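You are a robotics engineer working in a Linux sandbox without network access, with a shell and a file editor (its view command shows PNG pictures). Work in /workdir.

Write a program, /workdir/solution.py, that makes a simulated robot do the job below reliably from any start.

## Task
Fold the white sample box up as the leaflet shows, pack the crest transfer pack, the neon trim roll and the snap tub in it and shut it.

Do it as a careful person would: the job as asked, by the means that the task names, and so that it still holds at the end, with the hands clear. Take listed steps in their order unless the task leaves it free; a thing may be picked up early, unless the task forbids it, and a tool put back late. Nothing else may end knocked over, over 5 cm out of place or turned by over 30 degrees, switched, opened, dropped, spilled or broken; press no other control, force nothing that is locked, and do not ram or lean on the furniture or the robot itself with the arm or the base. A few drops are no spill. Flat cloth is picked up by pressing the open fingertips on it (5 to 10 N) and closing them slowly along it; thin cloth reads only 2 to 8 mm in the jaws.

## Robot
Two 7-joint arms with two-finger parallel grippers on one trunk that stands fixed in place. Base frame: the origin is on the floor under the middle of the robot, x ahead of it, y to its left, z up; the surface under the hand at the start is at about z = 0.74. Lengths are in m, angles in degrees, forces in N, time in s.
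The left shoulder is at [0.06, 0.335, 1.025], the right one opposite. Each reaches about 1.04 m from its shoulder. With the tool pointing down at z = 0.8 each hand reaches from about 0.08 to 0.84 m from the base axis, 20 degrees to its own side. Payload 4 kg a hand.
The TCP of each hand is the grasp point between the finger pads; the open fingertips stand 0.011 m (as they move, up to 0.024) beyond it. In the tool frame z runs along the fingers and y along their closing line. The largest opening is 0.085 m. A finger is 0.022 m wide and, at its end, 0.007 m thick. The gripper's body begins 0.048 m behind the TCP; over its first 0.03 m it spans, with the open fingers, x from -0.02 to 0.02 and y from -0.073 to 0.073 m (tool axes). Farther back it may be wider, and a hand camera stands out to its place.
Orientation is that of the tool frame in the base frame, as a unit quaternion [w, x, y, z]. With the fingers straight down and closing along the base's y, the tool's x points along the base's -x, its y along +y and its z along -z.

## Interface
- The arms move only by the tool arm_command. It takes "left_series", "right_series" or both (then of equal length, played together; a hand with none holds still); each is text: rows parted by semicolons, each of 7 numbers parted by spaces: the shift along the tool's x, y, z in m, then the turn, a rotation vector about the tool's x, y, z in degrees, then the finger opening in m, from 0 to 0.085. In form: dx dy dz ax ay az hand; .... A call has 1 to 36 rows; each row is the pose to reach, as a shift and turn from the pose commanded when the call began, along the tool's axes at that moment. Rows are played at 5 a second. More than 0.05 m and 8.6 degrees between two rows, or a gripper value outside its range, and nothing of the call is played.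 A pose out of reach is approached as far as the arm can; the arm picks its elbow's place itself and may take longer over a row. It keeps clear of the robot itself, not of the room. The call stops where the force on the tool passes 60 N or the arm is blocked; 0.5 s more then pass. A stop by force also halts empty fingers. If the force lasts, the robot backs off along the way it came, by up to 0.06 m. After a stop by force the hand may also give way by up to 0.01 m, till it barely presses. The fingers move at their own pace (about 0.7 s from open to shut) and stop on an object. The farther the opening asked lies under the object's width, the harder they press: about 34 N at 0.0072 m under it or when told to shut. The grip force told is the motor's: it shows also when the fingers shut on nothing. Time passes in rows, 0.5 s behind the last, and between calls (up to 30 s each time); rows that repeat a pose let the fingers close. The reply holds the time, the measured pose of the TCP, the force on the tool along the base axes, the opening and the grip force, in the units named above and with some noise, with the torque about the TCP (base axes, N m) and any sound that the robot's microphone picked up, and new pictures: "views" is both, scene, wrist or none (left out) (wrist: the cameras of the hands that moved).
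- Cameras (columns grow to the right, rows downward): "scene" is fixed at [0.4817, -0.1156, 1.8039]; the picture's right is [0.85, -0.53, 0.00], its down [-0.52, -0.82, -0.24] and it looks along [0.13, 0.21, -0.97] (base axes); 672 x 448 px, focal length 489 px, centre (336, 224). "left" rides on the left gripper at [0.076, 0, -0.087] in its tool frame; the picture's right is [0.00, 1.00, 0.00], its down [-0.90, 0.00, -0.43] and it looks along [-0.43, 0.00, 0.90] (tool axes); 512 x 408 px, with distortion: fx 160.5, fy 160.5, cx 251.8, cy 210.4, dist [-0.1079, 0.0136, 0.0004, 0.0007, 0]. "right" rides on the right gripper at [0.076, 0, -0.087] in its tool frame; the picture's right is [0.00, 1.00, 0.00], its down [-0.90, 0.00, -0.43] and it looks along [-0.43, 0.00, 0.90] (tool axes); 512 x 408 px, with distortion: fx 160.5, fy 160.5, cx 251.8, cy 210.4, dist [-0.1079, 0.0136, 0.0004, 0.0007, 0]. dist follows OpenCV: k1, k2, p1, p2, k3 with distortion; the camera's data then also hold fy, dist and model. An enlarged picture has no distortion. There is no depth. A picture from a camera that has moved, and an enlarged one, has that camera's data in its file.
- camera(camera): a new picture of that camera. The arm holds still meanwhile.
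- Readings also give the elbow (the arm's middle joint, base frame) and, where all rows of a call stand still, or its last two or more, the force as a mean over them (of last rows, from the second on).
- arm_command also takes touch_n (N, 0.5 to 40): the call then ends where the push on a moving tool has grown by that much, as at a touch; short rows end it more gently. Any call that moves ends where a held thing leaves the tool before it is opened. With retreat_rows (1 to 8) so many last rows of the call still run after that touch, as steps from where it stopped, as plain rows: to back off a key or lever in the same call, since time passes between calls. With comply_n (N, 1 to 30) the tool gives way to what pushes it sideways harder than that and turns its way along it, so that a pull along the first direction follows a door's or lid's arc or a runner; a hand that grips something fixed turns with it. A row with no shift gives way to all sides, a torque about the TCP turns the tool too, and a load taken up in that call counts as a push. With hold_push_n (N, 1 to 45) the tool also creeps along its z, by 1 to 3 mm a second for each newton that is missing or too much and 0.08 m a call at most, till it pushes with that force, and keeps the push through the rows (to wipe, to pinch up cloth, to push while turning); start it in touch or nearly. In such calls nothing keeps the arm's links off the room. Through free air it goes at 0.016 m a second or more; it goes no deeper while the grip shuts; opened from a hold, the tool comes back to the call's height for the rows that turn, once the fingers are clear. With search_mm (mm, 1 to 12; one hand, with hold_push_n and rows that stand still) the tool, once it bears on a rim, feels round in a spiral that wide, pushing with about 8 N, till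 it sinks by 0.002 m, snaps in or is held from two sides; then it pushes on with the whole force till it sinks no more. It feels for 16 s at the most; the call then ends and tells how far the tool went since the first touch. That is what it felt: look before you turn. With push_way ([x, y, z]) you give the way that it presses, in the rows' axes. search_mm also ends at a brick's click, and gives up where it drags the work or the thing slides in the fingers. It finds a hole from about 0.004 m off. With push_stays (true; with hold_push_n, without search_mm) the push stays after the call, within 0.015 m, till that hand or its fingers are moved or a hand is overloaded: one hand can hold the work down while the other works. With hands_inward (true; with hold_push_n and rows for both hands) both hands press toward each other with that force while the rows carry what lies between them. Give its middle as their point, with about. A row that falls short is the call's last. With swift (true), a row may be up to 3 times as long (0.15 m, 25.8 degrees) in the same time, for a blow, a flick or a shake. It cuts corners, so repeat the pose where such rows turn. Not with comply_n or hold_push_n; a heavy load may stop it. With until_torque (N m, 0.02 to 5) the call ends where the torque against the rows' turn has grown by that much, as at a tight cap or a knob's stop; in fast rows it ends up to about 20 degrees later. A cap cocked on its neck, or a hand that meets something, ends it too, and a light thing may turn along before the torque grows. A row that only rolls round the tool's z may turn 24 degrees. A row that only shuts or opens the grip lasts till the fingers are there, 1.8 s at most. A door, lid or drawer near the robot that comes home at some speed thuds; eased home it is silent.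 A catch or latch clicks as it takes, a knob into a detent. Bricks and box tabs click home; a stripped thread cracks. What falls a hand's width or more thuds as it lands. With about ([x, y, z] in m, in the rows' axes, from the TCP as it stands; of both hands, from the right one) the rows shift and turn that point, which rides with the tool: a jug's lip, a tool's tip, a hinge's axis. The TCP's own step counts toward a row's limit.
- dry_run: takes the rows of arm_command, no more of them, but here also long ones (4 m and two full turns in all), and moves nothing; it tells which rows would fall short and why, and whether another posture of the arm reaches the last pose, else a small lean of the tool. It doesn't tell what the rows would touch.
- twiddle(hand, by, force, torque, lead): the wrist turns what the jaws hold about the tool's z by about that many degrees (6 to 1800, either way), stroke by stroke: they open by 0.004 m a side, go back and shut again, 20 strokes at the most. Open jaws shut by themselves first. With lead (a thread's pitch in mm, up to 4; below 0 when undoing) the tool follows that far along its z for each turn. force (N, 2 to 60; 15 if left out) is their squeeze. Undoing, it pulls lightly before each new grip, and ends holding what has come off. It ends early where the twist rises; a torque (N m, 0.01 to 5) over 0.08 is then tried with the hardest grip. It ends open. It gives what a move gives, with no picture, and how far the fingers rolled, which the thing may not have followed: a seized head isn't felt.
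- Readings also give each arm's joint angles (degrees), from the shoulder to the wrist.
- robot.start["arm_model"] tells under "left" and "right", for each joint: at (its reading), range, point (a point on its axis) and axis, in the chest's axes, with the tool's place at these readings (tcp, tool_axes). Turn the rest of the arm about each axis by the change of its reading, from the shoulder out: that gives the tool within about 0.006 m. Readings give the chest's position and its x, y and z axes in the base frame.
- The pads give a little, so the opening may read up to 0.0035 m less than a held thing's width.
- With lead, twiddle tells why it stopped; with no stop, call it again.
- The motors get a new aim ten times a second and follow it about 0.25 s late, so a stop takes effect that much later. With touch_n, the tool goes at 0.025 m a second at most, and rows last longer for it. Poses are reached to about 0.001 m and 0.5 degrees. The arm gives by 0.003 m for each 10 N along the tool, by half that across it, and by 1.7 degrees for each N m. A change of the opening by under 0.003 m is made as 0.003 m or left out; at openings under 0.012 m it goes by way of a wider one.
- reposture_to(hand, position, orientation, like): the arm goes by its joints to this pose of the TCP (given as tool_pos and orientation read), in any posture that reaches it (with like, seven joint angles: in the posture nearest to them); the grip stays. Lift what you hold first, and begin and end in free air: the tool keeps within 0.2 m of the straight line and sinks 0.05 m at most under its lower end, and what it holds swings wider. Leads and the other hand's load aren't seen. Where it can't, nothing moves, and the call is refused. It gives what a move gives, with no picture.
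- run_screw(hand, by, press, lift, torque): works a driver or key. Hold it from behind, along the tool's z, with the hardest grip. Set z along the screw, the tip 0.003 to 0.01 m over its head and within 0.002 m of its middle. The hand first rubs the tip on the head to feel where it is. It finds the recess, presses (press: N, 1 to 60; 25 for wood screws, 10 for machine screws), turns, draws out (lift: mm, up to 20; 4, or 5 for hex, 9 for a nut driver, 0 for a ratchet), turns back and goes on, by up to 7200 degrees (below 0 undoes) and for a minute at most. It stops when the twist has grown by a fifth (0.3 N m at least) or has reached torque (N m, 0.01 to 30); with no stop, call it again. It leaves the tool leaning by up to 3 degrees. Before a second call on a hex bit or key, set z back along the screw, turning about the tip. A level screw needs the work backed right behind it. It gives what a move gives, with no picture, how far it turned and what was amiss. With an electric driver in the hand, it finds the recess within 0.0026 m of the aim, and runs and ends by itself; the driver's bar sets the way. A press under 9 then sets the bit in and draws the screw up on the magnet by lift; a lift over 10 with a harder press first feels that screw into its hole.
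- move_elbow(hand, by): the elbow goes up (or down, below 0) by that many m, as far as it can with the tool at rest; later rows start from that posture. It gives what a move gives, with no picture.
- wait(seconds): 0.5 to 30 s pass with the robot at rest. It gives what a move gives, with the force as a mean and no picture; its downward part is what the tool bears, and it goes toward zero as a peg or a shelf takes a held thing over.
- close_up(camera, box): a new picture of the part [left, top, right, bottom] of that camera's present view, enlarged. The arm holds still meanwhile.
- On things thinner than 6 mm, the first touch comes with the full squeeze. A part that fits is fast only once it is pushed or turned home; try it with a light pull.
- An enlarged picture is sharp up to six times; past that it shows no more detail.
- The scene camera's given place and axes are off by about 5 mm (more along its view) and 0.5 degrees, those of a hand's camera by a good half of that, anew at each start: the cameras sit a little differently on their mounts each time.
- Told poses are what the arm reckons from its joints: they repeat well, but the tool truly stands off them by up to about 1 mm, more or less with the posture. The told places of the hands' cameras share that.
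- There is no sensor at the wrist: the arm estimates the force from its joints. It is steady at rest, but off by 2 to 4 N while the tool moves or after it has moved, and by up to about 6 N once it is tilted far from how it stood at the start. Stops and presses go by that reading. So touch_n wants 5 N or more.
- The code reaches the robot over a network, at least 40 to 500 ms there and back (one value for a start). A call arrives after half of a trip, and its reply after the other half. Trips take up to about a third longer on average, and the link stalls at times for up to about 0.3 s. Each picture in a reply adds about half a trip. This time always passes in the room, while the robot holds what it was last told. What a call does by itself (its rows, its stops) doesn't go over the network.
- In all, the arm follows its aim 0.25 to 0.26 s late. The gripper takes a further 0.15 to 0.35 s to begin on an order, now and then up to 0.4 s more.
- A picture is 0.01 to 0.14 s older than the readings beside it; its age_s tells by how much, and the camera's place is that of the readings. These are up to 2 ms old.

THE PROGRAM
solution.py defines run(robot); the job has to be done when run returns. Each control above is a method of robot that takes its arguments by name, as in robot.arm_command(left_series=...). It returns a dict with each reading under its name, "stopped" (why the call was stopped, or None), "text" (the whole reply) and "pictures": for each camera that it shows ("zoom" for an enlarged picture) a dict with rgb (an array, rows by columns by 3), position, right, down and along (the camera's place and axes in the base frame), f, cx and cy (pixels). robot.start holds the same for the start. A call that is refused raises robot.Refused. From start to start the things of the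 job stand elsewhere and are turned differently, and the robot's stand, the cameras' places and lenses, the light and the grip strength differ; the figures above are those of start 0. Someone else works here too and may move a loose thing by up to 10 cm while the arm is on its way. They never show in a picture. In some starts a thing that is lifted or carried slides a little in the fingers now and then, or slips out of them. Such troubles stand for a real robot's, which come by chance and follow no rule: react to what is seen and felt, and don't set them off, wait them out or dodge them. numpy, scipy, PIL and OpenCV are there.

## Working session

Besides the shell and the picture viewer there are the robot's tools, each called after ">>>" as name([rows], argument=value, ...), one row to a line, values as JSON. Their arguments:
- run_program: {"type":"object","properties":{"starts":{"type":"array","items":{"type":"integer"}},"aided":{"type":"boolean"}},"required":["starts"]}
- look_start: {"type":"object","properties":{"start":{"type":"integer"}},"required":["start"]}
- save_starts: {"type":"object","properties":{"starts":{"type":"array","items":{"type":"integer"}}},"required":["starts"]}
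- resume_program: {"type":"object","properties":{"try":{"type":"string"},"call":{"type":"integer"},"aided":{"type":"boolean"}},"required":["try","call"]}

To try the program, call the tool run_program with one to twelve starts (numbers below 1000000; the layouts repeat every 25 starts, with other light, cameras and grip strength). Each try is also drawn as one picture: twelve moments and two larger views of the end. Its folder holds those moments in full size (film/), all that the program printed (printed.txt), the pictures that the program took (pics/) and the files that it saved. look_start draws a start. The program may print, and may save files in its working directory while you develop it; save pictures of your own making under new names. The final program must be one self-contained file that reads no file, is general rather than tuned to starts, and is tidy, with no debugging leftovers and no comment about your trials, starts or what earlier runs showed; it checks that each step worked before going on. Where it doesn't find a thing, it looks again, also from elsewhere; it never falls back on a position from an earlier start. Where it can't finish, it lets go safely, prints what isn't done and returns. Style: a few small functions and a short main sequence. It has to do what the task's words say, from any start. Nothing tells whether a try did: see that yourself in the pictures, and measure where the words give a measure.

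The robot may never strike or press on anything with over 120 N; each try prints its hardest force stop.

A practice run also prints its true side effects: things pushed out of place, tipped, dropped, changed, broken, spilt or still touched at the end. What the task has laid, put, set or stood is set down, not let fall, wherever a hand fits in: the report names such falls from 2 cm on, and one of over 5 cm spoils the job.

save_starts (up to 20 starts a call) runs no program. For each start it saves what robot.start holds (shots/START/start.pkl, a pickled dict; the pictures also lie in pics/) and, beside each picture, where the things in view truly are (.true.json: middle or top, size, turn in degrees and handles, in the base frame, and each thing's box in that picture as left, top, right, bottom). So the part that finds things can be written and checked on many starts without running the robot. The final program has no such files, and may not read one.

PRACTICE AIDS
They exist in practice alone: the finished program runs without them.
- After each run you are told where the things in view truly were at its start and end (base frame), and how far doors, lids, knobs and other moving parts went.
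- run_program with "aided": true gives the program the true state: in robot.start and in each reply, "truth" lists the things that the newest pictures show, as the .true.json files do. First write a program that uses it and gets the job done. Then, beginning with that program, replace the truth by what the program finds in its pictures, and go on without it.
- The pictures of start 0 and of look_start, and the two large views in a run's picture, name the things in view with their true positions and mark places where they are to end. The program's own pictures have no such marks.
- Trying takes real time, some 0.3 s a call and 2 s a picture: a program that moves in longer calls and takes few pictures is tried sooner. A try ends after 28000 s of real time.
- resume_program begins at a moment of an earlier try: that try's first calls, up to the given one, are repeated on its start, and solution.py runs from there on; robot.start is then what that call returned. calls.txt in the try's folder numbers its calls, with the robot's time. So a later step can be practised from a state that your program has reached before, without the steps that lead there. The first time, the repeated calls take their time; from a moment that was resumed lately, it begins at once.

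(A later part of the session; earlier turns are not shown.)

View /workdir/view/m0.png

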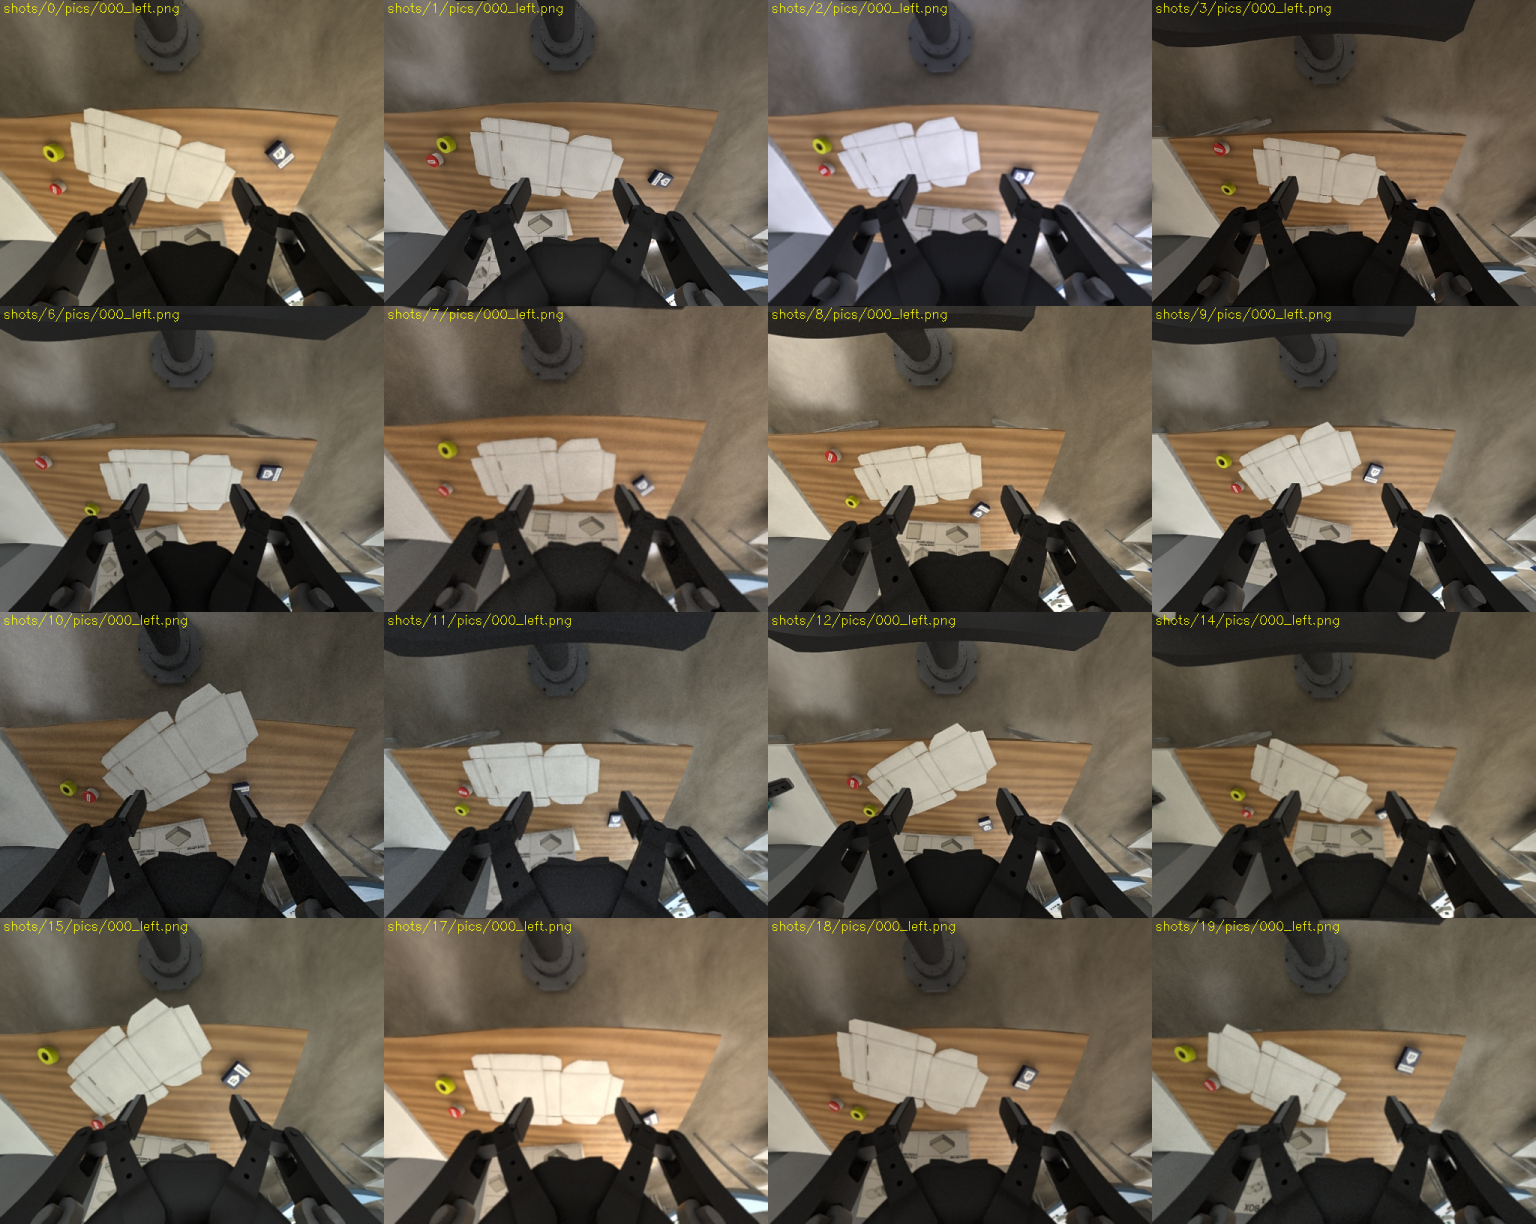

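```bash
cd /workdir; echo ------; cat lib.py; echo ------; cat steps.py
```

```text
------
import numpy as np, time
from scipy.spatial.transform import Rotation as Rot, Slerp
np.set_printoptions(precision=4, suppress=True, linewidth=160)
HANDS=('left','right')
def quat_R(q): return Rot.from_quat([q[1],q[2],q[3],q[0]]).as_matrix()
def R_quat(R):
    x,y,z,w=Rot.from_matrix(R).as_quat(); return [float(w),float(x),float(y),float(z)]
def rot(axis,deg): 
    a=np.array(axis,float); return Rot.from_rotvec(a/np.linalg.norm(a)*np.radians(deg)).as_matrix()
DOWN=np.diag([-1.,1,-1])
class Bot:
    def __init__(s,robot,src=None):
        s.robot=robot; s.r=robot.start; s.cmd={}
        for h in HANDS: s.sync(h, s.r[h+'_gripper_width'])
        s.log={}
        if src:
            import pickle,glob
            s.log={t:c for t,c in pickle.load(open(glob.glob('/workdir/runs/%s*/cmd.pkl'%src)[0],'rb')).items() if t<=s.r['time']+.01}
            s.cmd=dict(s.log[max(s.log)])
    def save(s):
        import pickle
        s.log[s.r['time']]=dict(s.cmd); pickle.dump(s.log,open('cmd.pkl','wb'))
    def meas(s,h): return np.array(s.r[h+'_tool_pos']),quat_R(s.r[h+'_orientation'])
    def sync(s,h,w=None):
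        p,R=s.meas(h); s.cmd[h]=(p,R,min(max(s.cmd[h][2] if w is None else w,0),.085))
    def force(s,h): return np.array(s.r[h+'_contact_force'])
    def play(s,rows,**kw):
        import re
        base=dict(s.cmd)
        while True:
            a={}
            for h,rr in rows.items():
                p0,R0,_=base[h]
                a[h+'_series']='; '.join(' '.join('%.5f'%x for x in [*(R0.T@(p-p0)),*Rot.from_matrix(R0.T@R).as_rotvec(degrees=True),w]) for p,R,w in rr)
            s.r=s.robot.arm_command(**a,**kw)
            for l in s.r['text'].split('\n'):
                if l.startswith('heard'): print('   HEARD',l,'t=%.1f'%s.r['time'])
            st=s.r['stopped']
            if st: print('STOPTEXT',[l for l in s.r['text'].split('\n') if 'stop' in l])
            if st and 'left the tool' in st:
                k=int(re.search(r'row (\d+)',st).group(1))-1
                n=len(next(iter(rows.values()))); k=min(max(k-1,0),n-1) if k<3 else k-1
                rows={h:(rows[h][k:] if h in rows else [s.cmd[h]]*(n-k)) for h in HANDS}
                base={h:(*s.meas(h),0) for h in HANDS}
                continue
            break
        for h,rr in rows.items(): s.cmd[h]=rr[-1]
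        if st:
            for h in HANDS: s.sync(h)
        s.save()
        return s.r
    def move(s,paths,step=.045,turn=8,**kw):
        n=max(len(p) for p in paths.values()); rows={h:[] for h in paths}; last={h:s.cmd[h] for h in paths}
        for i in range(n):
            tg={h:paths[h][min(i,len(paths[h])-1)] for h in paths}
            k=max(max(np.linalg.norm(tg[h][0]-last[h][0])/step,np.degrees(Rot.from_matrix(last[h][1].T@tg[h][1]).magnitude())/turn) for h in paths)
            k=max(1,int(np.ceil(k-1e-6)))
            for h in paths:
                rv=Rot.from_matrix(last[h][1].T@tg[h][1]).as_rotvec()
                for j in range(1,k+1):
                    rows[h].append((last[h][0]+(tg[h][0]-last[h][0])*j/k,last[h][1]@Rot.from_rotvec(rv*j/k).as_matrix(),tg[h][2]))
                last[h]=tg[h]
        N=len(next(iter(rows.values())))
        for i in range(0,N,36):
            r=s.play({h:rr[i:i+36] for h,rr in rows.items()},**kw)
            if r['stopped']: break
        return r
    def show(s,tag=''):
        o=[tag,'t=%.1f'%s.r['time']]
        for h in HANDS:
            p,R=s.meas(h); o.append('%s e%s %.1f° F%s w%.1f'%(h[0],np.round((p-s.cmd[h][0])*1e3,1).tolist(),np.degrees(Rot.from_matrix(R.T@s.cmd[h][1]).magnitude()),np.round(s.force(h),1).tolist(),1e3*s.r[h+'_gripper_width']))
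        if s.r['stopped']: o.append('STOP '+s.r['stopped'])
        extra=[l for l in s.r['text'].split('\n') if ':' not in l or any(k in l for k in ('sound','click','hear'))]
        print(*o,*extra)

def tiplen(w): return np.sqrt(.05715**2-(w/2-.0058)**2)-.0324
Z=np.array([0,0,1.])
class Box:
    def __init__(s,x,y,yaw,z=.740): s.o=np.array([x,y,z]); s.R=rot(Z,yaw)
    def pt(s,u,v,z): return s.o+s.R@np.array([u,v,z])/1e3
    def pose(s,u,v,z,cam=0,lu=0,lv=0,w=0,at=None):
        """cam: direction of the tool's x in the box plane; lu, lv: lean of the hand toward +u, +v"""
        R=s.R@rot([0,1,0],lu)@rot([-1,0,0],lv)@rot(Z,cam+180)@DOWN
        if at is None: at=(-11*np.sign(round(R[2,0],2)),-(6.5+w/2)*np.sign(round(R[2,1],2)))
        return s.pt(u,v,z)-R@np.array([at[0]/1e3,at[1]/1e3,tiplen(w/1e3)]),R,w/1e3
    def loc(s,p): return s.R.T@(np.array(p)-s.o)*1e3
def truth(b,tag='',cams=('scene',),only=None):
    T={}
    for c in cams:
        r=b.robot.camera(camera=c)
        for t in r.get('truth',[]): T[t['name'].replace('white sample box','').strip() or 'box']=t
    A={''.join(x[0] for x in k.split()) if k not in('lid',) else k:v['now'] for k,v in T.items() if 'now' in v}
    print('   >',tag,' '.join('%s=%.1f'%(k,A[k]) for k in sorted(A) if abs(A[k])>.25),[(T['box']['centre'],T['box']['yaw'],T['box']['tilt']) if 'box' in T else None])
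    return T
def true_box(T):
    t=T['box']; return Box(t['centre'][0],t['centre'][1],t['yaw'])
def home(b):
    R=rot(Z,180)@DOWN
    for h,sg in (('left',1),('right',-1)):
        b.r=b.robot.reposture_to(hand=h,position=[.5,.3*sg,1.0],orientation=R_quat(R),like=[-15,30,-40,85,20,72,-25]); b.sync(h,.085)
    b.show('home'); print(b.r['left_joint angles'],b.r['right_joint angles'])
------
from lib import *
U=np.array([1.,0,0]); V=np.array([0,1.,0])
def mark(b,name): print('== MARK',name,'t=%.1f'%b.r['time'])
def see(b,tag=''):
    T=truth(b,tag)
    if 'box' not in T: return None
    c=np.array(T['box']['centre'][:2]); yaw=T['box']['yaw']
    for k in ('lid','back wall','front wall'):
        if k in T and k=='lid' and abs(T.get('back wall',{'now':0})['now'])<1:
            d=np.array(T[k]['pivot'][:2])-c; yaw=(yaw+np.degrees(np.arctan2(-d[0],d[1])))/2
    return Box(c[0],c[1],yaw)
def slide(b,B,G):
    L=dict(cam=0,lv=10); R=dict(cam=0,lv=-10)
    def both(B,z): return {'left':[B.pose(30,250,z,**L)],'right':[B.pose(0,-105,z,**R)]}
    y0=np.degrees(np.arctan2(B.R[1,0],B.R[0,0]))
    b.move(both(B,60)); b.move(both(B,8)); b.move(both(B,-5),step=.007)
    P={'left':[],'right':[]}
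    for k in np.linspace(0,1.1,6)[1:]:
        C=Box(B.o[0]+(G[0]-B.o[0])*k,B.o[1]+(G[1]-B.o[1])*k,y0*(1-k))
        for h in P: P[h]+=both(C,-5)[h]
    b.move(P,step=.02); b.move(both(C,60))
def sunk(h,pose,depth):
    p,R,w=pose; d=p-np.array([.06,.335 if h=='left' else -.335,0]); d[2]=0
    return p-depth/1e3*(Z+.33*d/np.linalg.norm(d)),R,w
def hold(b,B,h,u,v,lv,depth=17):
    H=dict(cam=0,lv=lv,at=(0,0))
    b.move({h:[B.pose(u,v,90,**H),B.pose(u,v,12,**H),B.pose(u,v,3,**H)]+[sunk(h,B.pose(u,v,3,**H),depth+3)]*2}); b.show('hold')
def unhold(b,B,h,u,v,lv):
    H=dict(cam=0,lv=lv,at=(0,0))
    b.move({h:[B.pose(u,v,8,**H),B.pose(u,v,90,**H)]})
def blade(B,o,e,t,out,z,cam,yaw=0,roll=0,w=40):
    """x-face of both fingers; reference: outer bottom corner of finger 2 (at -t)"""
    R0=rot(Z,cam+180)@DOWN
    R=rot(np.cross(e,t),yaw)@rot(np.cross(t,Z),roll)@R0
    at=R0.T@(-11*e-(w/2+6.5)*t)/1e3+[0,0,tiplen(w/1e3)]
    p=B.pt(*(o+out*e-(w/2+6.5)*t+z*Z))
    return p-B.R@R@at,B.R@R,w/1e3
def edge_arc(r,a,pre,d):
    a=np.radians(a); return (r-pre)*np.cos(a)+1.5*np.sin(a),1.5+(r-pre)*np.sin(a)-1.5*np.cos(a)-d
def fold(b,B,h,o,e,t,r,cam,top,on_table=True,pre=8,dwell=7,verbose=False,back=True):
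    o=np.array(o,float)
    K=lambda out,z,yaw=0,roll=0: blade(B,o,e,t,out,z,cam,yaw,roll)
    if on_table:
        b.move({h:[K(r+20,90,10),K(r+20,10,10),K(r+20,-5,10),K(r+20,-5,10)]})
        b.move({h:[K(r+9.2-pre,-6,10)]*2},step=.005)
        path=[K(r+9.2-pre,-6,10,x) for x in (3,5,7,7)]+[K(r+k*9.2-pre,-6,10*k,7) for k in (.5,0,-.3,-.3)]
        d,yaw,roll=9,-3,7
    else:
        b.move({h:[K(r+15,90),K(r+15,-14),K(r+15,-14)]})
        b.move({h:[K(r-pre,-14)]*2},step=.005)
        path=[]; d,yaw,roll=14,0,0
    da=4*48.5/r
    for a in np.arange(2*da,90.1,da):
        k=np.clip((a-50)/40,0,1)
        path.append(K(*edge_arc(r,a,pre*(1-k)+1.5*k,d*(1-k)+9*k),yaw*(1-k),roll*(1-k)))
    b.move({h:path})
    if verbose: b.show('up'); truth(b)
    if top>90:
        over=[K(*edge_arc(r-10,a,0,0)) for a in np.linspace(90,top,7)[1:]]
        b.move({h:over+over[-1:]}); b.r=b.robot.wait(seconds=dwell); b.show('over'); truth(b,'held')
        b.move({h:over[::-1][1::2]+[K(0,r-8),K(30,r-8),K(30,90)]})
    elif back:
        b.move({h:[K(*edge_arc(r,a,0,12)) for a in (80,70,60,50,40)]+[K(r,r*.6),K(r,r+30)]})
def ear(b,B,h,su,sv,top,dwell=7):
    """su: +1 far side; sv: -1 front"""
    def K(a,z=20,r=43):
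        t=np.radians(a); d=np.array([-su*np.sin(t),sv*np.cos(t)]); n=np.array([su*np.cos(t),sv*np.sin(t)])
        cam=-su*sv*(180-top)*np.clip((a-30)/90,0,1)
        x=np.array([np.cos(np.radians(cam)),np.sin(np.radians(cam))]); y=np.array([-x[1],x[0]])
        c=np.array([su*90,sv*78.2])+r*d+n*(1.5+max(11*abs(n@x)+6.5*abs(n@y),8*abs(n@x)+14*abs(n@y)))
        return B.pose(c[0],c[1],z,cam=cam,at=(0,0))
    aa=np.linspace(-15,top,15)
    b.move({h:[K(-15,90)]*2+[K(a) for a in aa]+[K(top)]}); b.r=b.robot.wait(seconds=dwell); b.show('ear'); truth(b,'held')
    b.move({h:[K(a) for a in np.linspace(top,65,5)[1:]]+[K(65,90)]})
def snap(b,h,box=None):
    if box is None: b.robot.camera(camera=h)
    else: b.robot.close_up(camera=h,box=box)
def scene_zoom(b,B,c=(0,0,25),half=70):
    import rect
    cam=b.robot.start['pictures'].get('scene') if b.robot.start.get('pictures') else None
    if cam is None: cam=b.robot.camera(camera='scene')['pictures']['scene']
    q=rect.project(cam,B.pt(*c))
    b.robot.close_up(camera='scene',box=[int(q[0]-half*1.5),int(q[1]-half),int(q[0]+half*1.5),int(q[1]+half)])
def jaw(B,v_in,z,w,u=0,lv=0):
    """y along v; reference: pad corner of the +v finger"""
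    R=B.R@rot([-1,0,0],lv)@rot(Z,180)@DOWN
    sg=np.sign((B.R@V)@R[:,1])
    return B.pt(u,v_in,z)-R@np.array([0,sg*w/2e3,tiplen(w/1e3)]),R,w/1e3
def pinch(B,vc,z,w,wreal,u=0,lv=0):
    R=B.R@rot([-1,0,0],lv)@rot(Z,180)@DOWN
    return B.pt(u,vc,z)-R@np.array([0,0,tiplen(wreal/1e3)]),R,w/1e3
def sounds(b):
    for l in b.r['text'].split('\n'):
        if any(k in l.lower() for k in ('sound','click','hear','thud','mic')): print('      SOUND',l)
def tipped(B,u,v,z,lv,w=0,y=0,h=0,wreal=None):
    """y along v, leaning lv; reference: y toward +v, h behind the tip"""
    R=B.R@rot([-1,0,0],lv)@rot(Z,180)@DOWN
    sg=np.sign((B.R@V)@R[:,1])
    return B.pt(u,v,z)-R@np.array([0,sg*y/1e3,tiplen((w if wreal is None else wreal)/1e3)-h/1e3]),R,w/1e3
def lid_pt(bw,lid,along,up):
    a=np.radians(bw); t=np.radians(bw+lid)
    return 81.6+48*np.cos(a)+along*np.cos(t)-up*np.sin(t),1.5+48*np.sin(a)+along*np.sin(t)+up*np.cos(t)
def lid_up(b,B,L,verbose=False):
    def G(k,w,up=20):
        bw,lid,lean=50*k,14*k,25-62*k
        v,z=lid_pt(bw,lid,153,0); t=np.radians(lean)
        return tipped(B,0,v+up*np.sin(t),z+up*np.cos(t),lean,w,wreal=3)
    b.move({L:[G(0,40,90),G(0,40,22)]+[G(0,0,22)]*4}); b.show('flap pinched')
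    b.move({L:[G(k,0,22) for k in np.linspace(0,1,13)[1:]]+[G(1,0,22)]*15}); b.show('lifted'); truth(b)
    b.move({L:[G(k,0,22) for k in (.9,.8,.7,.6,.5)]+[G(.5,40,22)]*4+[G(.5,40,80)]}); truth(b,'let go')
    def W(a,lv,out=0):
        t=np.radians(a); return tipped(B,0,81.6+201*np.cos(t)+out,1.5+201*np.sin(t),lv,0,y=-13.5,h=21)
    b.move({L:[W(42,30,130),W(12,50,40),W(12,50,5)]})
    b.move({L:[W(a,50-max(0,a-25)*.5) for a in np.linspace(12,94,18)[1:]]}); b.show('up'); truth(b)
def shut(b,B,F,L,tuck=-67.5):
    T=lambda v,z,lv=-58,y=-6.5: tipped(B,0,v,z,lv,y=y)
    def K(th,r=125,dz=0):
        t=np.radians(th)
        return tipped(B,0,81.6-r*np.sin(t)+1.5*np.cos(t),49.5+r*np.cos(t)+1.5*np.sin(t)+dz,20,y=-6.5)
    b.move({L:[K(t) for t in (10,20,30,45,55,63)]},step=.015); b.show('63'); truth(b)
    mark(b,'63')
    b.move({F:[T(-79,56),T(-115,58),T(-112,90,-42,6.5)]}); truth(b,'F back')
    b.move({L:[K(71.5)]},step=.01); b.show('72'); truth(b)
    for v,z in ((-92,84),(-85,77),(-77,70),(tuck,64)):
        b.move({F:[T(v,z,-42,6.5)]},step=.004); b.show('push'); truth(b)
    for th in (75,78.5):
        b.move({L:[K(th)]},step=.01); b.show(str(th)); truth(b)
    b.move({F:[T(-85,64,-42,6.5),tipped(B,0,-200,60,-50)]}); truth(b,'F away',cams=('scene',F))
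    for th in (84,88,91):
        b.move({L:[K(th)]},step=.01); b.show(str(th)); truth(b)
    b.move({L:[K(90,dz=-10)]*3}); b.show('press'); truth(b)
    b.r=b.robot.wait(seconds=8)
    b.move({L:[K(90,dz=120)]},step=.01); truth(b,'released',cams=('scene',F))
    for i in range(2): b.r=b.robot.wait(seconds=10); truth(b)

def straddle(B,th,dz=0,back=0):
    """front finger on the lid at angle th, rear pad behind the back wall"""
    t=np.radians(th); rear=np.array([83.1+back,40.])
    r=np.linspace(60,110,501); P=np.c_[81.6-r*np.sin(t)+1.5*np.cos(t),49.5+r*np.cos(t)+1.5*np.sin(t)]
    f=P[np.argmin(abs(np.linalg.norm(P-rear,axis=1)-85))]
    lean=np.degrees(np.arctan2(f[1]-rear[1],rear[0]-f[0]))
    return tipped(B,0,rear[0],rear[1]+dz,lean,85,y=42.5)
def shut2(b,B,F,L,tuck=-67):
    T=lambda v,z,lv=-58,y=-6.5: tipped(B,0,v,z,lv,y=y)
    def K(th,r=125,dz=0,w=0):
        t=np.radians(th)
        return tipped(B,0,81.6-r*np.sin(t)+1.5*np.cos(t),49.5+r*np.cos(t)+1.5*np.sin(t)+dz,20,y=-6.5)
    b.move({L:[K(50),K(35),K(20),K(10)]}); truth(b,'let go')
    b.move({L:[straddle(B,45,70,70)]*4+[straddle(B,45,0,30),straddle(B,50,0,8),straddle(B,63)]},step=.02); b.show('straddled'); truth(b)
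    b.move({F:[T(-79,56),T(-115,58),T(-112,100,-42,6.5)]}); truth(b,'F back')
    b.move({L:[straddle(B,68)]},step=.01); b.show('68'); truth(b)
    for v,z in ((-93,90),(-83,82),(-73,77),(tuck,76)):
        b.move({F:[T(v,z,-42,6.5)]},step=.004); b.show('push'); truth(b)
    for th,z in ((72,68),(76,64),(79,64)):
        b.move({L:[straddle(B,th)],F:[T(tuck-1,z,-42,6.5)]},step=.004); b.show(str(th)); truth(b)
    b.move({F:[T(-85,64,-42,6.5),tipped(B,0,-200,60,-50)]}); truth(b,'F away',cams=('scene',F))
    for th in (84,88,91):
        b.move({L:[straddle(B,th)]},step=.01); b.show(str(th)); truth(b)
    b.move({L:[straddle(B,91,-8)]*3}); b.show('press'); truth(b)
    b.r=b.robot.wait(seconds=8)
    b.move({L:[straddle(B,91,0,3),straddle(B,91,120,20)]},step=.01); truth(b,'released',cams=('scene',F))
    for i in range(2): b.r=b.robot.wait(seconds=10); truth(b)
```

```bash
cd /workdir; cat rect.py montage.py kin.py; for r in 017 018 019 020 026 027; do echo "=== $r"; cat runs/${r}_*/solution.py; done
```

```text
import json,cv2,numpy as np
def load(p):
    c=json.load(open(p+'.json')); c['rgb']=cv2.imread(p+'.png')[:,:,::-1]; return c
def project(c,P):
    d=P-np.array(c['position']); z=d@np.array(c['along']); x=d@np.array(c['right'])/z; y=d@np.array(c['down'])/z
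    if 'dist' in c and c['dist'] is not None:
        k1,k2,p1,p2,k3=c['dist']; r2=x*x+y*y; k=1+k1*r2+k2*r2**2+k3*r2**3
        x,y=x*k+2*p1*x*y+p2*(r2+2*x*x), y*k+p1*(r2+2*y*y)+2*p2*x*y
    return np.stack([c['cx']+c['f']*x,c['cy']+c.get('fy',c['f'])*y],-1)
def rect(c,cx,cy,yaw,z,vr,ur,s):
    # image x = v (box y), image y = u (box x)
    v,u=np.meshgrid(np.arange(vr[0],vr[1],1/s)/1000,np.arange(ur[0],ur[1],1/s)/1000)
    a=np.radians(yaw)
    P=np.stack([cx+u*np.cos(a)-v*np.sin(a),cy+u*np.sin(a)+v*np.cos(a),0*u+z],-1)
    q=project(c,P).astype(np.float32)
    return cv2.remap(np.ascontiguousarray(c['rgb']),q[...,0],q[...,1],cv2.INTER_CUBIC)
import sys, cv2, numpy as np
def montage(files, out, cols=3, scale=1.0, labels=None):
    ims=[cv2.imread(f) if isinstance(f,str) else f for f in files]
    h=max(i.shape[0] for i in ims); w=max(i.shape[1] for i in ims)
    rows=(len(ims)+cols-1)//cols
    M=np.zeros((rows*h,cols*w,3),np.uint8)
    for k,i in enumerate(ims):
        i=i.copy()
        lab=labels[k] if labels else (files[k] if isinstance(files[k],str) else str(k))
        cv2.putText(i,lab[-34:],(4,16),0,0.55,(0,255,255),1)
        M[(k//cols)*h:(k//cols)*h+i.shape[0],(k%cols)*w:(k%cols)*w+i.shape[1]]=i
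    if scale!=1: M=cv2.resize(M,None,fx=scale,fy=scale,interpolation=cv2.INTER_AREA if scale<1 else cv2.INTER_CUBIC)
    cv2.imwrite(out,M)
if __name__=='__main__':
    montage(sys.argv[4:],sys.argv[1],int(sys.argv[2]),float(sys.argv[3]))
import numpy as np, pickle
from scipy.spatial.transform import Rotation as Rot
class Kin:
    def __init__(s,m,chest=(0,0,1.0248)):
        s.at=np.radians(m['at']); s.lim=np.radians(m['range']); s.pt=np.array(m['point'])+chest
        s.ax=np.array(m['axis']); s.ax/=np.linalg.norm(s.ax,axis=1)[:,None]
        s.tcp=np.array(m['tcp'])+chest; s.R=Rot.from_matrix(np.array(m['tool_axes']).T).as_matrix()
    def fk(s,q):
        R=np.eye(3); t=np.zeros(3); P=[];A=[]
        for i in range(7):
            p=R@s.pt[i]+t; a=R@s.ax[i]; P.append(p);A.append(a)
            Ri=Rot.from_rotvec(a*(q[i]-s.at[i])).as_matrix(); R=Ri@R; t=Ri@(t-p)+p
        return R@s.tcp+t,R@s.R,np.array(P),np.array(A)
    def ik(s,p,R,q,n=60):
        q=q.copy()
        for _ in range(n):
            pp,RR,P,A=s.fk(q); e=np.r_[p-pp,.3*Rot.from_matrix(R@RR.T).as_rotvec()]
            if np.linalg.norm(e)<2e-4: break
            J=np.r_[np.cross(A,pp-P).T,.3*A.T]
            dq=J.T@np.linalg.solve(J@J.T+1e-4*np.eye(6),e)
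            q=np.clip(q+dq*min(1,.2/np.abs(dq).max()),s.lim[:,0],s.lim[:,1])
        return q,np.linalg.norm(e)
def kins(start=0):
    d=pickle.load(open(f'/workdir/shots/{start}/start.pkl','rb'))
    return {h:Kin(d['arm_model'][h]) for h in ('left','right')}
=== 017
import os,sys
sys.path.insert(0,'/workdir')
from steps import *
def run(robot):
    b=Bot(robot)
    B=see(b)
    for i in range(3):
        slide(b,B,(.55,-.06)); B=see(b,'slid')
        if np.hypot(*(B.o[:2]-(.55,-.06)))<.006 and abs(B.R[1,0])<.02: break
    mark(b,'placed')
    hold(b,B,'left',0,35,30); B=see(b)
    fold(b,B,'right',(86.5,-30,0),U,V,48.5,0,155); see(b,'far')
    fold(b,B,'right',(-86.5,-30,0),-U,V,48.5,0,155,on_table=False); B=see(b,'near')
    mark(b,'sides')
    ear(b,B,'right',1,-1,145); ear(b,B,'right',-1,-1,145); B=see(b,'front ears')
    mark(b,'front ears')
    b.move({'right':[B.pose(0,-110,100,lv=-30)]})
    unhold(b,B,'left',0,35,30); b.move({'left':[B.pose(0,130,100)]})
    hold(b,B,'right',0,-30,-30,8)
    ear(b,B,'left',1,1,150); ear(b,B,'left',-1,1,150); B=see(b,'back ears')
    b.move({'left':[B.pose(0,110,100,lv=30)]})
    unhold(b,B,'right',0,-30,-30); b.move({'right':[B.pose(0,-190,100,cam=-90,w=40)]})
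    hold(b,B,'left',0,45,30); B=see(b)
    mark(b,'ears')
=== 018
import os,sys
sys.path.insert(0,'/workdir')
from steps import *
def run(robot):
    b=Bot(robot,'017')
    B=see(b)
    h='right'
    fold(b,B,h,(0,-81.6,0),-V,U,101.4,-90,90,pre=5,verbose=True)
    B=see(b,'lifted'); scene_zoom(b,B)
    mark(b,'front lifted')
    w=34
    J=lambda v,z,w=w: jaw(B,v,z,w)
    b.move({h:[J(-190,120),J(-190,45),J(-165,45),J(-140,60),J(-115,75),J(-94,82)]},step=.02); b.show('up'); truth(b); snap(b,h)
    for v,z in ((-80,82),(-68,76),(-58,66),(-51,52),(-50,40),(-50,26),(-50,14)):
        b.move({h:[J(v,z)]},step=.008); b.show('%d %d'%(v,z)); truth(b)
    snap(b,h); scene_zoom(b,B)
    mark(b,'rolled')
    for w in (28,22,16,11,6):
        b.move({h:[J(-84+max(w,10)-(0 if w>10 else 1),14,w)]*3}); b.show('w%d'%w); truth(b)
    print(b.r['text'])
    snap(b,h)
    b.move({h:[jaw(B,-78+15,14,30)]*4+[jaw(B,-78+15,90,30)]}); truth(b,'end'); snap(b,h); scene_zoom(b,B)
=== 019
import os,sys
sys.path.insert(0,'/workdir')
from steps import *
def run(robot):
    b=Bot(robot,'018')
    B=see(b)
    h='right'
    def go(tag,*a,**k):
        b.move({h:[pinch(B,*a,**k)]*3}); b.show(tag); sounds(b); truth(b); print('grip',b.r[h+'_grip_force'])
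    go('low',-67,5,34,34)
    go('w24',-72,5,24,24)
    go('w0',-75,5,0,18)
    go('push',-80,5,0,16)
    go('push',-84,5,0,16)
    go('lift',-80,8,0,14)
    go('lift',-80,11,0,14)
    go('down',-80,5,0,14)
    go('roll',-80,6,0,14,lv=-6)
    go('roll',-80,6,0,14,lv=6)
    go('roll',-80,6,0,14,lv=-6)
    snap(b,h)
    b.move({h:[jaw(B,-78+15,14,30)]*4+[jaw(B,-78+15,90,30)]}); truth(b,'end'); snap(b,h)
=== 020
import os,sys
sys.path.insert(0,'/workdir')
from steps import *
def run(robot):
    b=Bot(robot,'019'); b.sync('left')
    B=see(b)
    h='right'
    b.move({h:[pinch(B,-78,5,26,10)]*3+[pinch(B,-78,70,26,10)]}); truth(b,'released')
    unhold(b,B,'left',0,45,30); b.move({'left':[B.pose(0,260,110,w=40)]})
    P=lambda z,u=0: B.pose(u,-75,z,at=(0,0))
    b.move({h:[P(70)]*4+[P(54)]})
    for z in (49,46,43):
        b.move({h:[P(z)]*2}); b.show('press %d'%z); truth(b); sounds(b)
    print(b.r['text'])
    b.r=robot.wait(seconds=6)
    b.move({h:[P(90)]}); B=see(b,'pressed'); snap(b,h)
    mark(b,'front done')
    b.move({h:[B.pose(0,100,110,lv=-30)]})
    hold(b,B,h,0,175,-30); B=see(b)
    fold(b,B,'left',(82,225,0),U,V,40.5,0,155,pre=6); B=see(b,'far')
    fold(b,B,'left',(-82,225,0),-U,V,40.5,0,155,on_table=False,pre=4); B=see(b,'near')
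    mark(b,'wings')
    fold(b,B,'left',(0,282.6,0),V,U,39.4,90,165,pre=6); B=see(b,'flap')
    mark(b,'flap'); snap(b,'left')
=== 026
import os,sys
sys.path.insert(0,'/workdir')
from steps import *
def run(robot):
    b=Bot(robot,'020')
    B=see(b)
    F,L='right','left'
    fold(b,B,'left',(0,282.6,0),V,U,39.4,90,100,pre=6,dwell=.5); B=see(b,'flap')
    unhold(b,B,F,0,175,-30)
    T=lambda v,z: tipped(B,0,v,z,-58,y=-6.5)
    b.move({F:[T(-79,100),T(-79,54),sunk(F,T(-79,51),10),sunk(F,T(-79,51),10)]}); B=see(b); b.show('held')
    mark(b,'held')
    lid_up(b,B,L)
    shut(b,B,F,L)
=== 027
import os,sys
sys.path.insert(0,'/workdir')
from steps import *
def run(robot):
    b=Bot(robot,'026')
    B=see(b)
    shut2(b,B,'right','left')
```

```bash
cd /workdir; ls runs/027_start13 runs/027_start13/pics | head -60; cat shots/0/pics/*scene*.true.json | head -c 5000; ls view; ls start0/pics
```

```text
runs/027_start13:
calls.txt
cmd.pkl
film
film.png
pics
printed.txt
solution.py

runs/027_start13/pics:
210_scene.json
210_scene.png
211_scene.json
211_scene.png
213_scene.json
213_scene.png
215_scene.json
215_scene.png
217_scene.json
217_scene.png
219_scene.json
219_scene.png
221_scene.json
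221_scene.png
223_scene.json
223_scene.png
225_scene.json
225_scene.png
227_scene.json
227_scene.png
229_scene.json
229_scene.png
231_scene.json
231_scene.png
233_scene.json
233_scene.png
235_scene.json
235_scene.png
236_right.json
236_right.png
238_scene.json
238_scene.png
240_scene.json
240_scene.png
242_scene.json
242_scene.png
244_scene.json
244_scene.png
247_scene.json
247_scene.png
248_right.json
248_right.png
250_scene.json
250_scene.png
252_scene.json
252_scene.png
{"time_s": 0.0, "things": [{"name": "white sample box", "centre": [0.612, -0.028, 0.741], "size": [0.173, 0.163, 0.003], "yaw": -17.0, "tilt": 0, "foot_top_z": [0.74, 0.743], "box": [316, 228, 413, 321]}, {"name": "crest transfer pack", "centre": [0.583, 0.423, 0.751], "size": [0.052, 0.078, 0.022], "yaw": 141.0, "tilt": 0, "foot_top_z": [0.74, 0.762]}, {"name": "white sample box inside", "top": [0.613, -0.026, 0.743], "size": [0.146, 0.126], "yaw": -17.0}, {"name": "neon trim roll", "centre": [0.572, -0.278, 0.752], "size": [0.054, 0.054, 0.025], "yaw": 64.0, "tilt": 0, "foot_top_z": [0.74, 0.765]}, {"name": "snap tub", "centre": [0.714, -0.339, 0.755], "size": [0.048, 0.048, 0.03], "yaw": -26.0, "tilt": 0, "foot_top_z": [0.74, 0.77], "box": [476, 361, 502, 386]}, {"name": "white sample box left back ear", "centre": [0.537, 0.105, 0.741], "handles": [[0.552, 0.122, 0.741]], "moves": "turns", "axis": [0.96, -0.29, 0.0], "pivot": [0.528, 0.079, 0.741], "now": 0.0, "shut_open": [90.0, 0.0], "box": [292, 227, 315, 256]}, {"name": "white sample box left lid wing", "centre": [0.576, 0.202, 0.741], "handles": [[0.566, 0.216, 0.741]], "moves": "turns", "axis": [0.29, 0.96, 0.0], "pivot": [0.593, 0.193, 0.741], "now": 0.0, "shut_open": [90.0, 0.0], "box": [283, 174, 311, 226]}, {"name": "white sample box back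 wall", "centre": [0.643, 0.074, 0.741], "moves": "turns", "axis": [0.96, -0.29, 0.0], "pivot": [0.636, 0.05, 0.741], "now": -0.0, "shut_open": [90.0, 0.0], "box": [310, 208, 390, 249]}, {"name": "white sample box lid", "centre": [0.671, 0.17, 0.741], "moves": "turns", "axis": [0.96, -0.29, 0.0], "pivot": [0.649, 0.096, 0.741], "now": 0.0, "shut_open": [90.0, 0.0], "box": [296, 148, 383, 228]}, {"name": "white sample box left side", "centre": [0.506, 0.004, 0.741], "moves": "turns", "axis": [0.29, 0.96, 0.0], "pivot": [0.529, -0.003, 0.741], "now": 0.0, "shut_open": [90.0, 0.0], "box": [296, 250, 335, 326]}, {"name": "white sample box inner wall", "centre": [0.566, -0.181, 0.741], "handles": [[0.562, -0.196, 0.741]], "moves": "turns", "axis": [-0.96, 0.29, 0.0], "pivot": [0.573, -0.158, 0.741], "now": 0.0, "shut_open": [90.0, 0.0], "box": [344, 325, 425, 368]}, {"name": "white sample box wall top", "centre": [0.574, -0.155, 0.741], "moves": "turns", "axis": [-0.96, 0.29, 0.0], "pivot": [0.575, -0.152, 0.741], "now": -0.0, "shut_open": [90.0, 0.0], "box": [343, 322, 420, 346]}, {"name": "white sample box front wall", "centre": [0.582, -0.129, 0.741], "moves": "turns", "axis": [-0.96, 0.29, 0.0], "pivot": [0.589, -0.106, 0.741], "now": -0.0, "shut_open": [90.0, 0.0], "box": [336, 299, 421, 344]}, {"name": "white sample box left front ear", "centre": [0.475, -0.099, 0.741], "handles": [[0.478, -0.123, 0.741]], "moves": "turns", "axis": [-0.96, 0.29, 0.0], "pivot": [0.483, -0.071, 0.741], "now": -0.0, "shut_open": [90.0, 0.0], "box": [315, 320, 342, 352]}, {"name": "white sample box lid flap", "centre": [0.699, 0.262, 0.741], "handles": [[0.703, 0.274, 0.741]], "moves": "turns", "axis": [0.96, -0.29, 0.0], "pivot": [0.693, 0.243, 0.741], "now": 0.0, "shut_open": [90.0, 0.0],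 "box": [297, 134, 361, 165]}, {"name": "white sample box right lid wing", "centre": [0.769, 0.144, 0.741], "handles": [[0.785, 0.15, 0.741]], "moves": "turns", "axis": [-0.29, -0.96, 0.0], "pivot": [0.75, 0.146, 0.741], "now": 0.0, "shut_open": [90.0, 0.0], "box": [364, 150, 393, 206]}]}m0.png
m1.png
000_left.json
000_left.png
000_right.json
000_right.png
000_scene.json
000_scene.png
```

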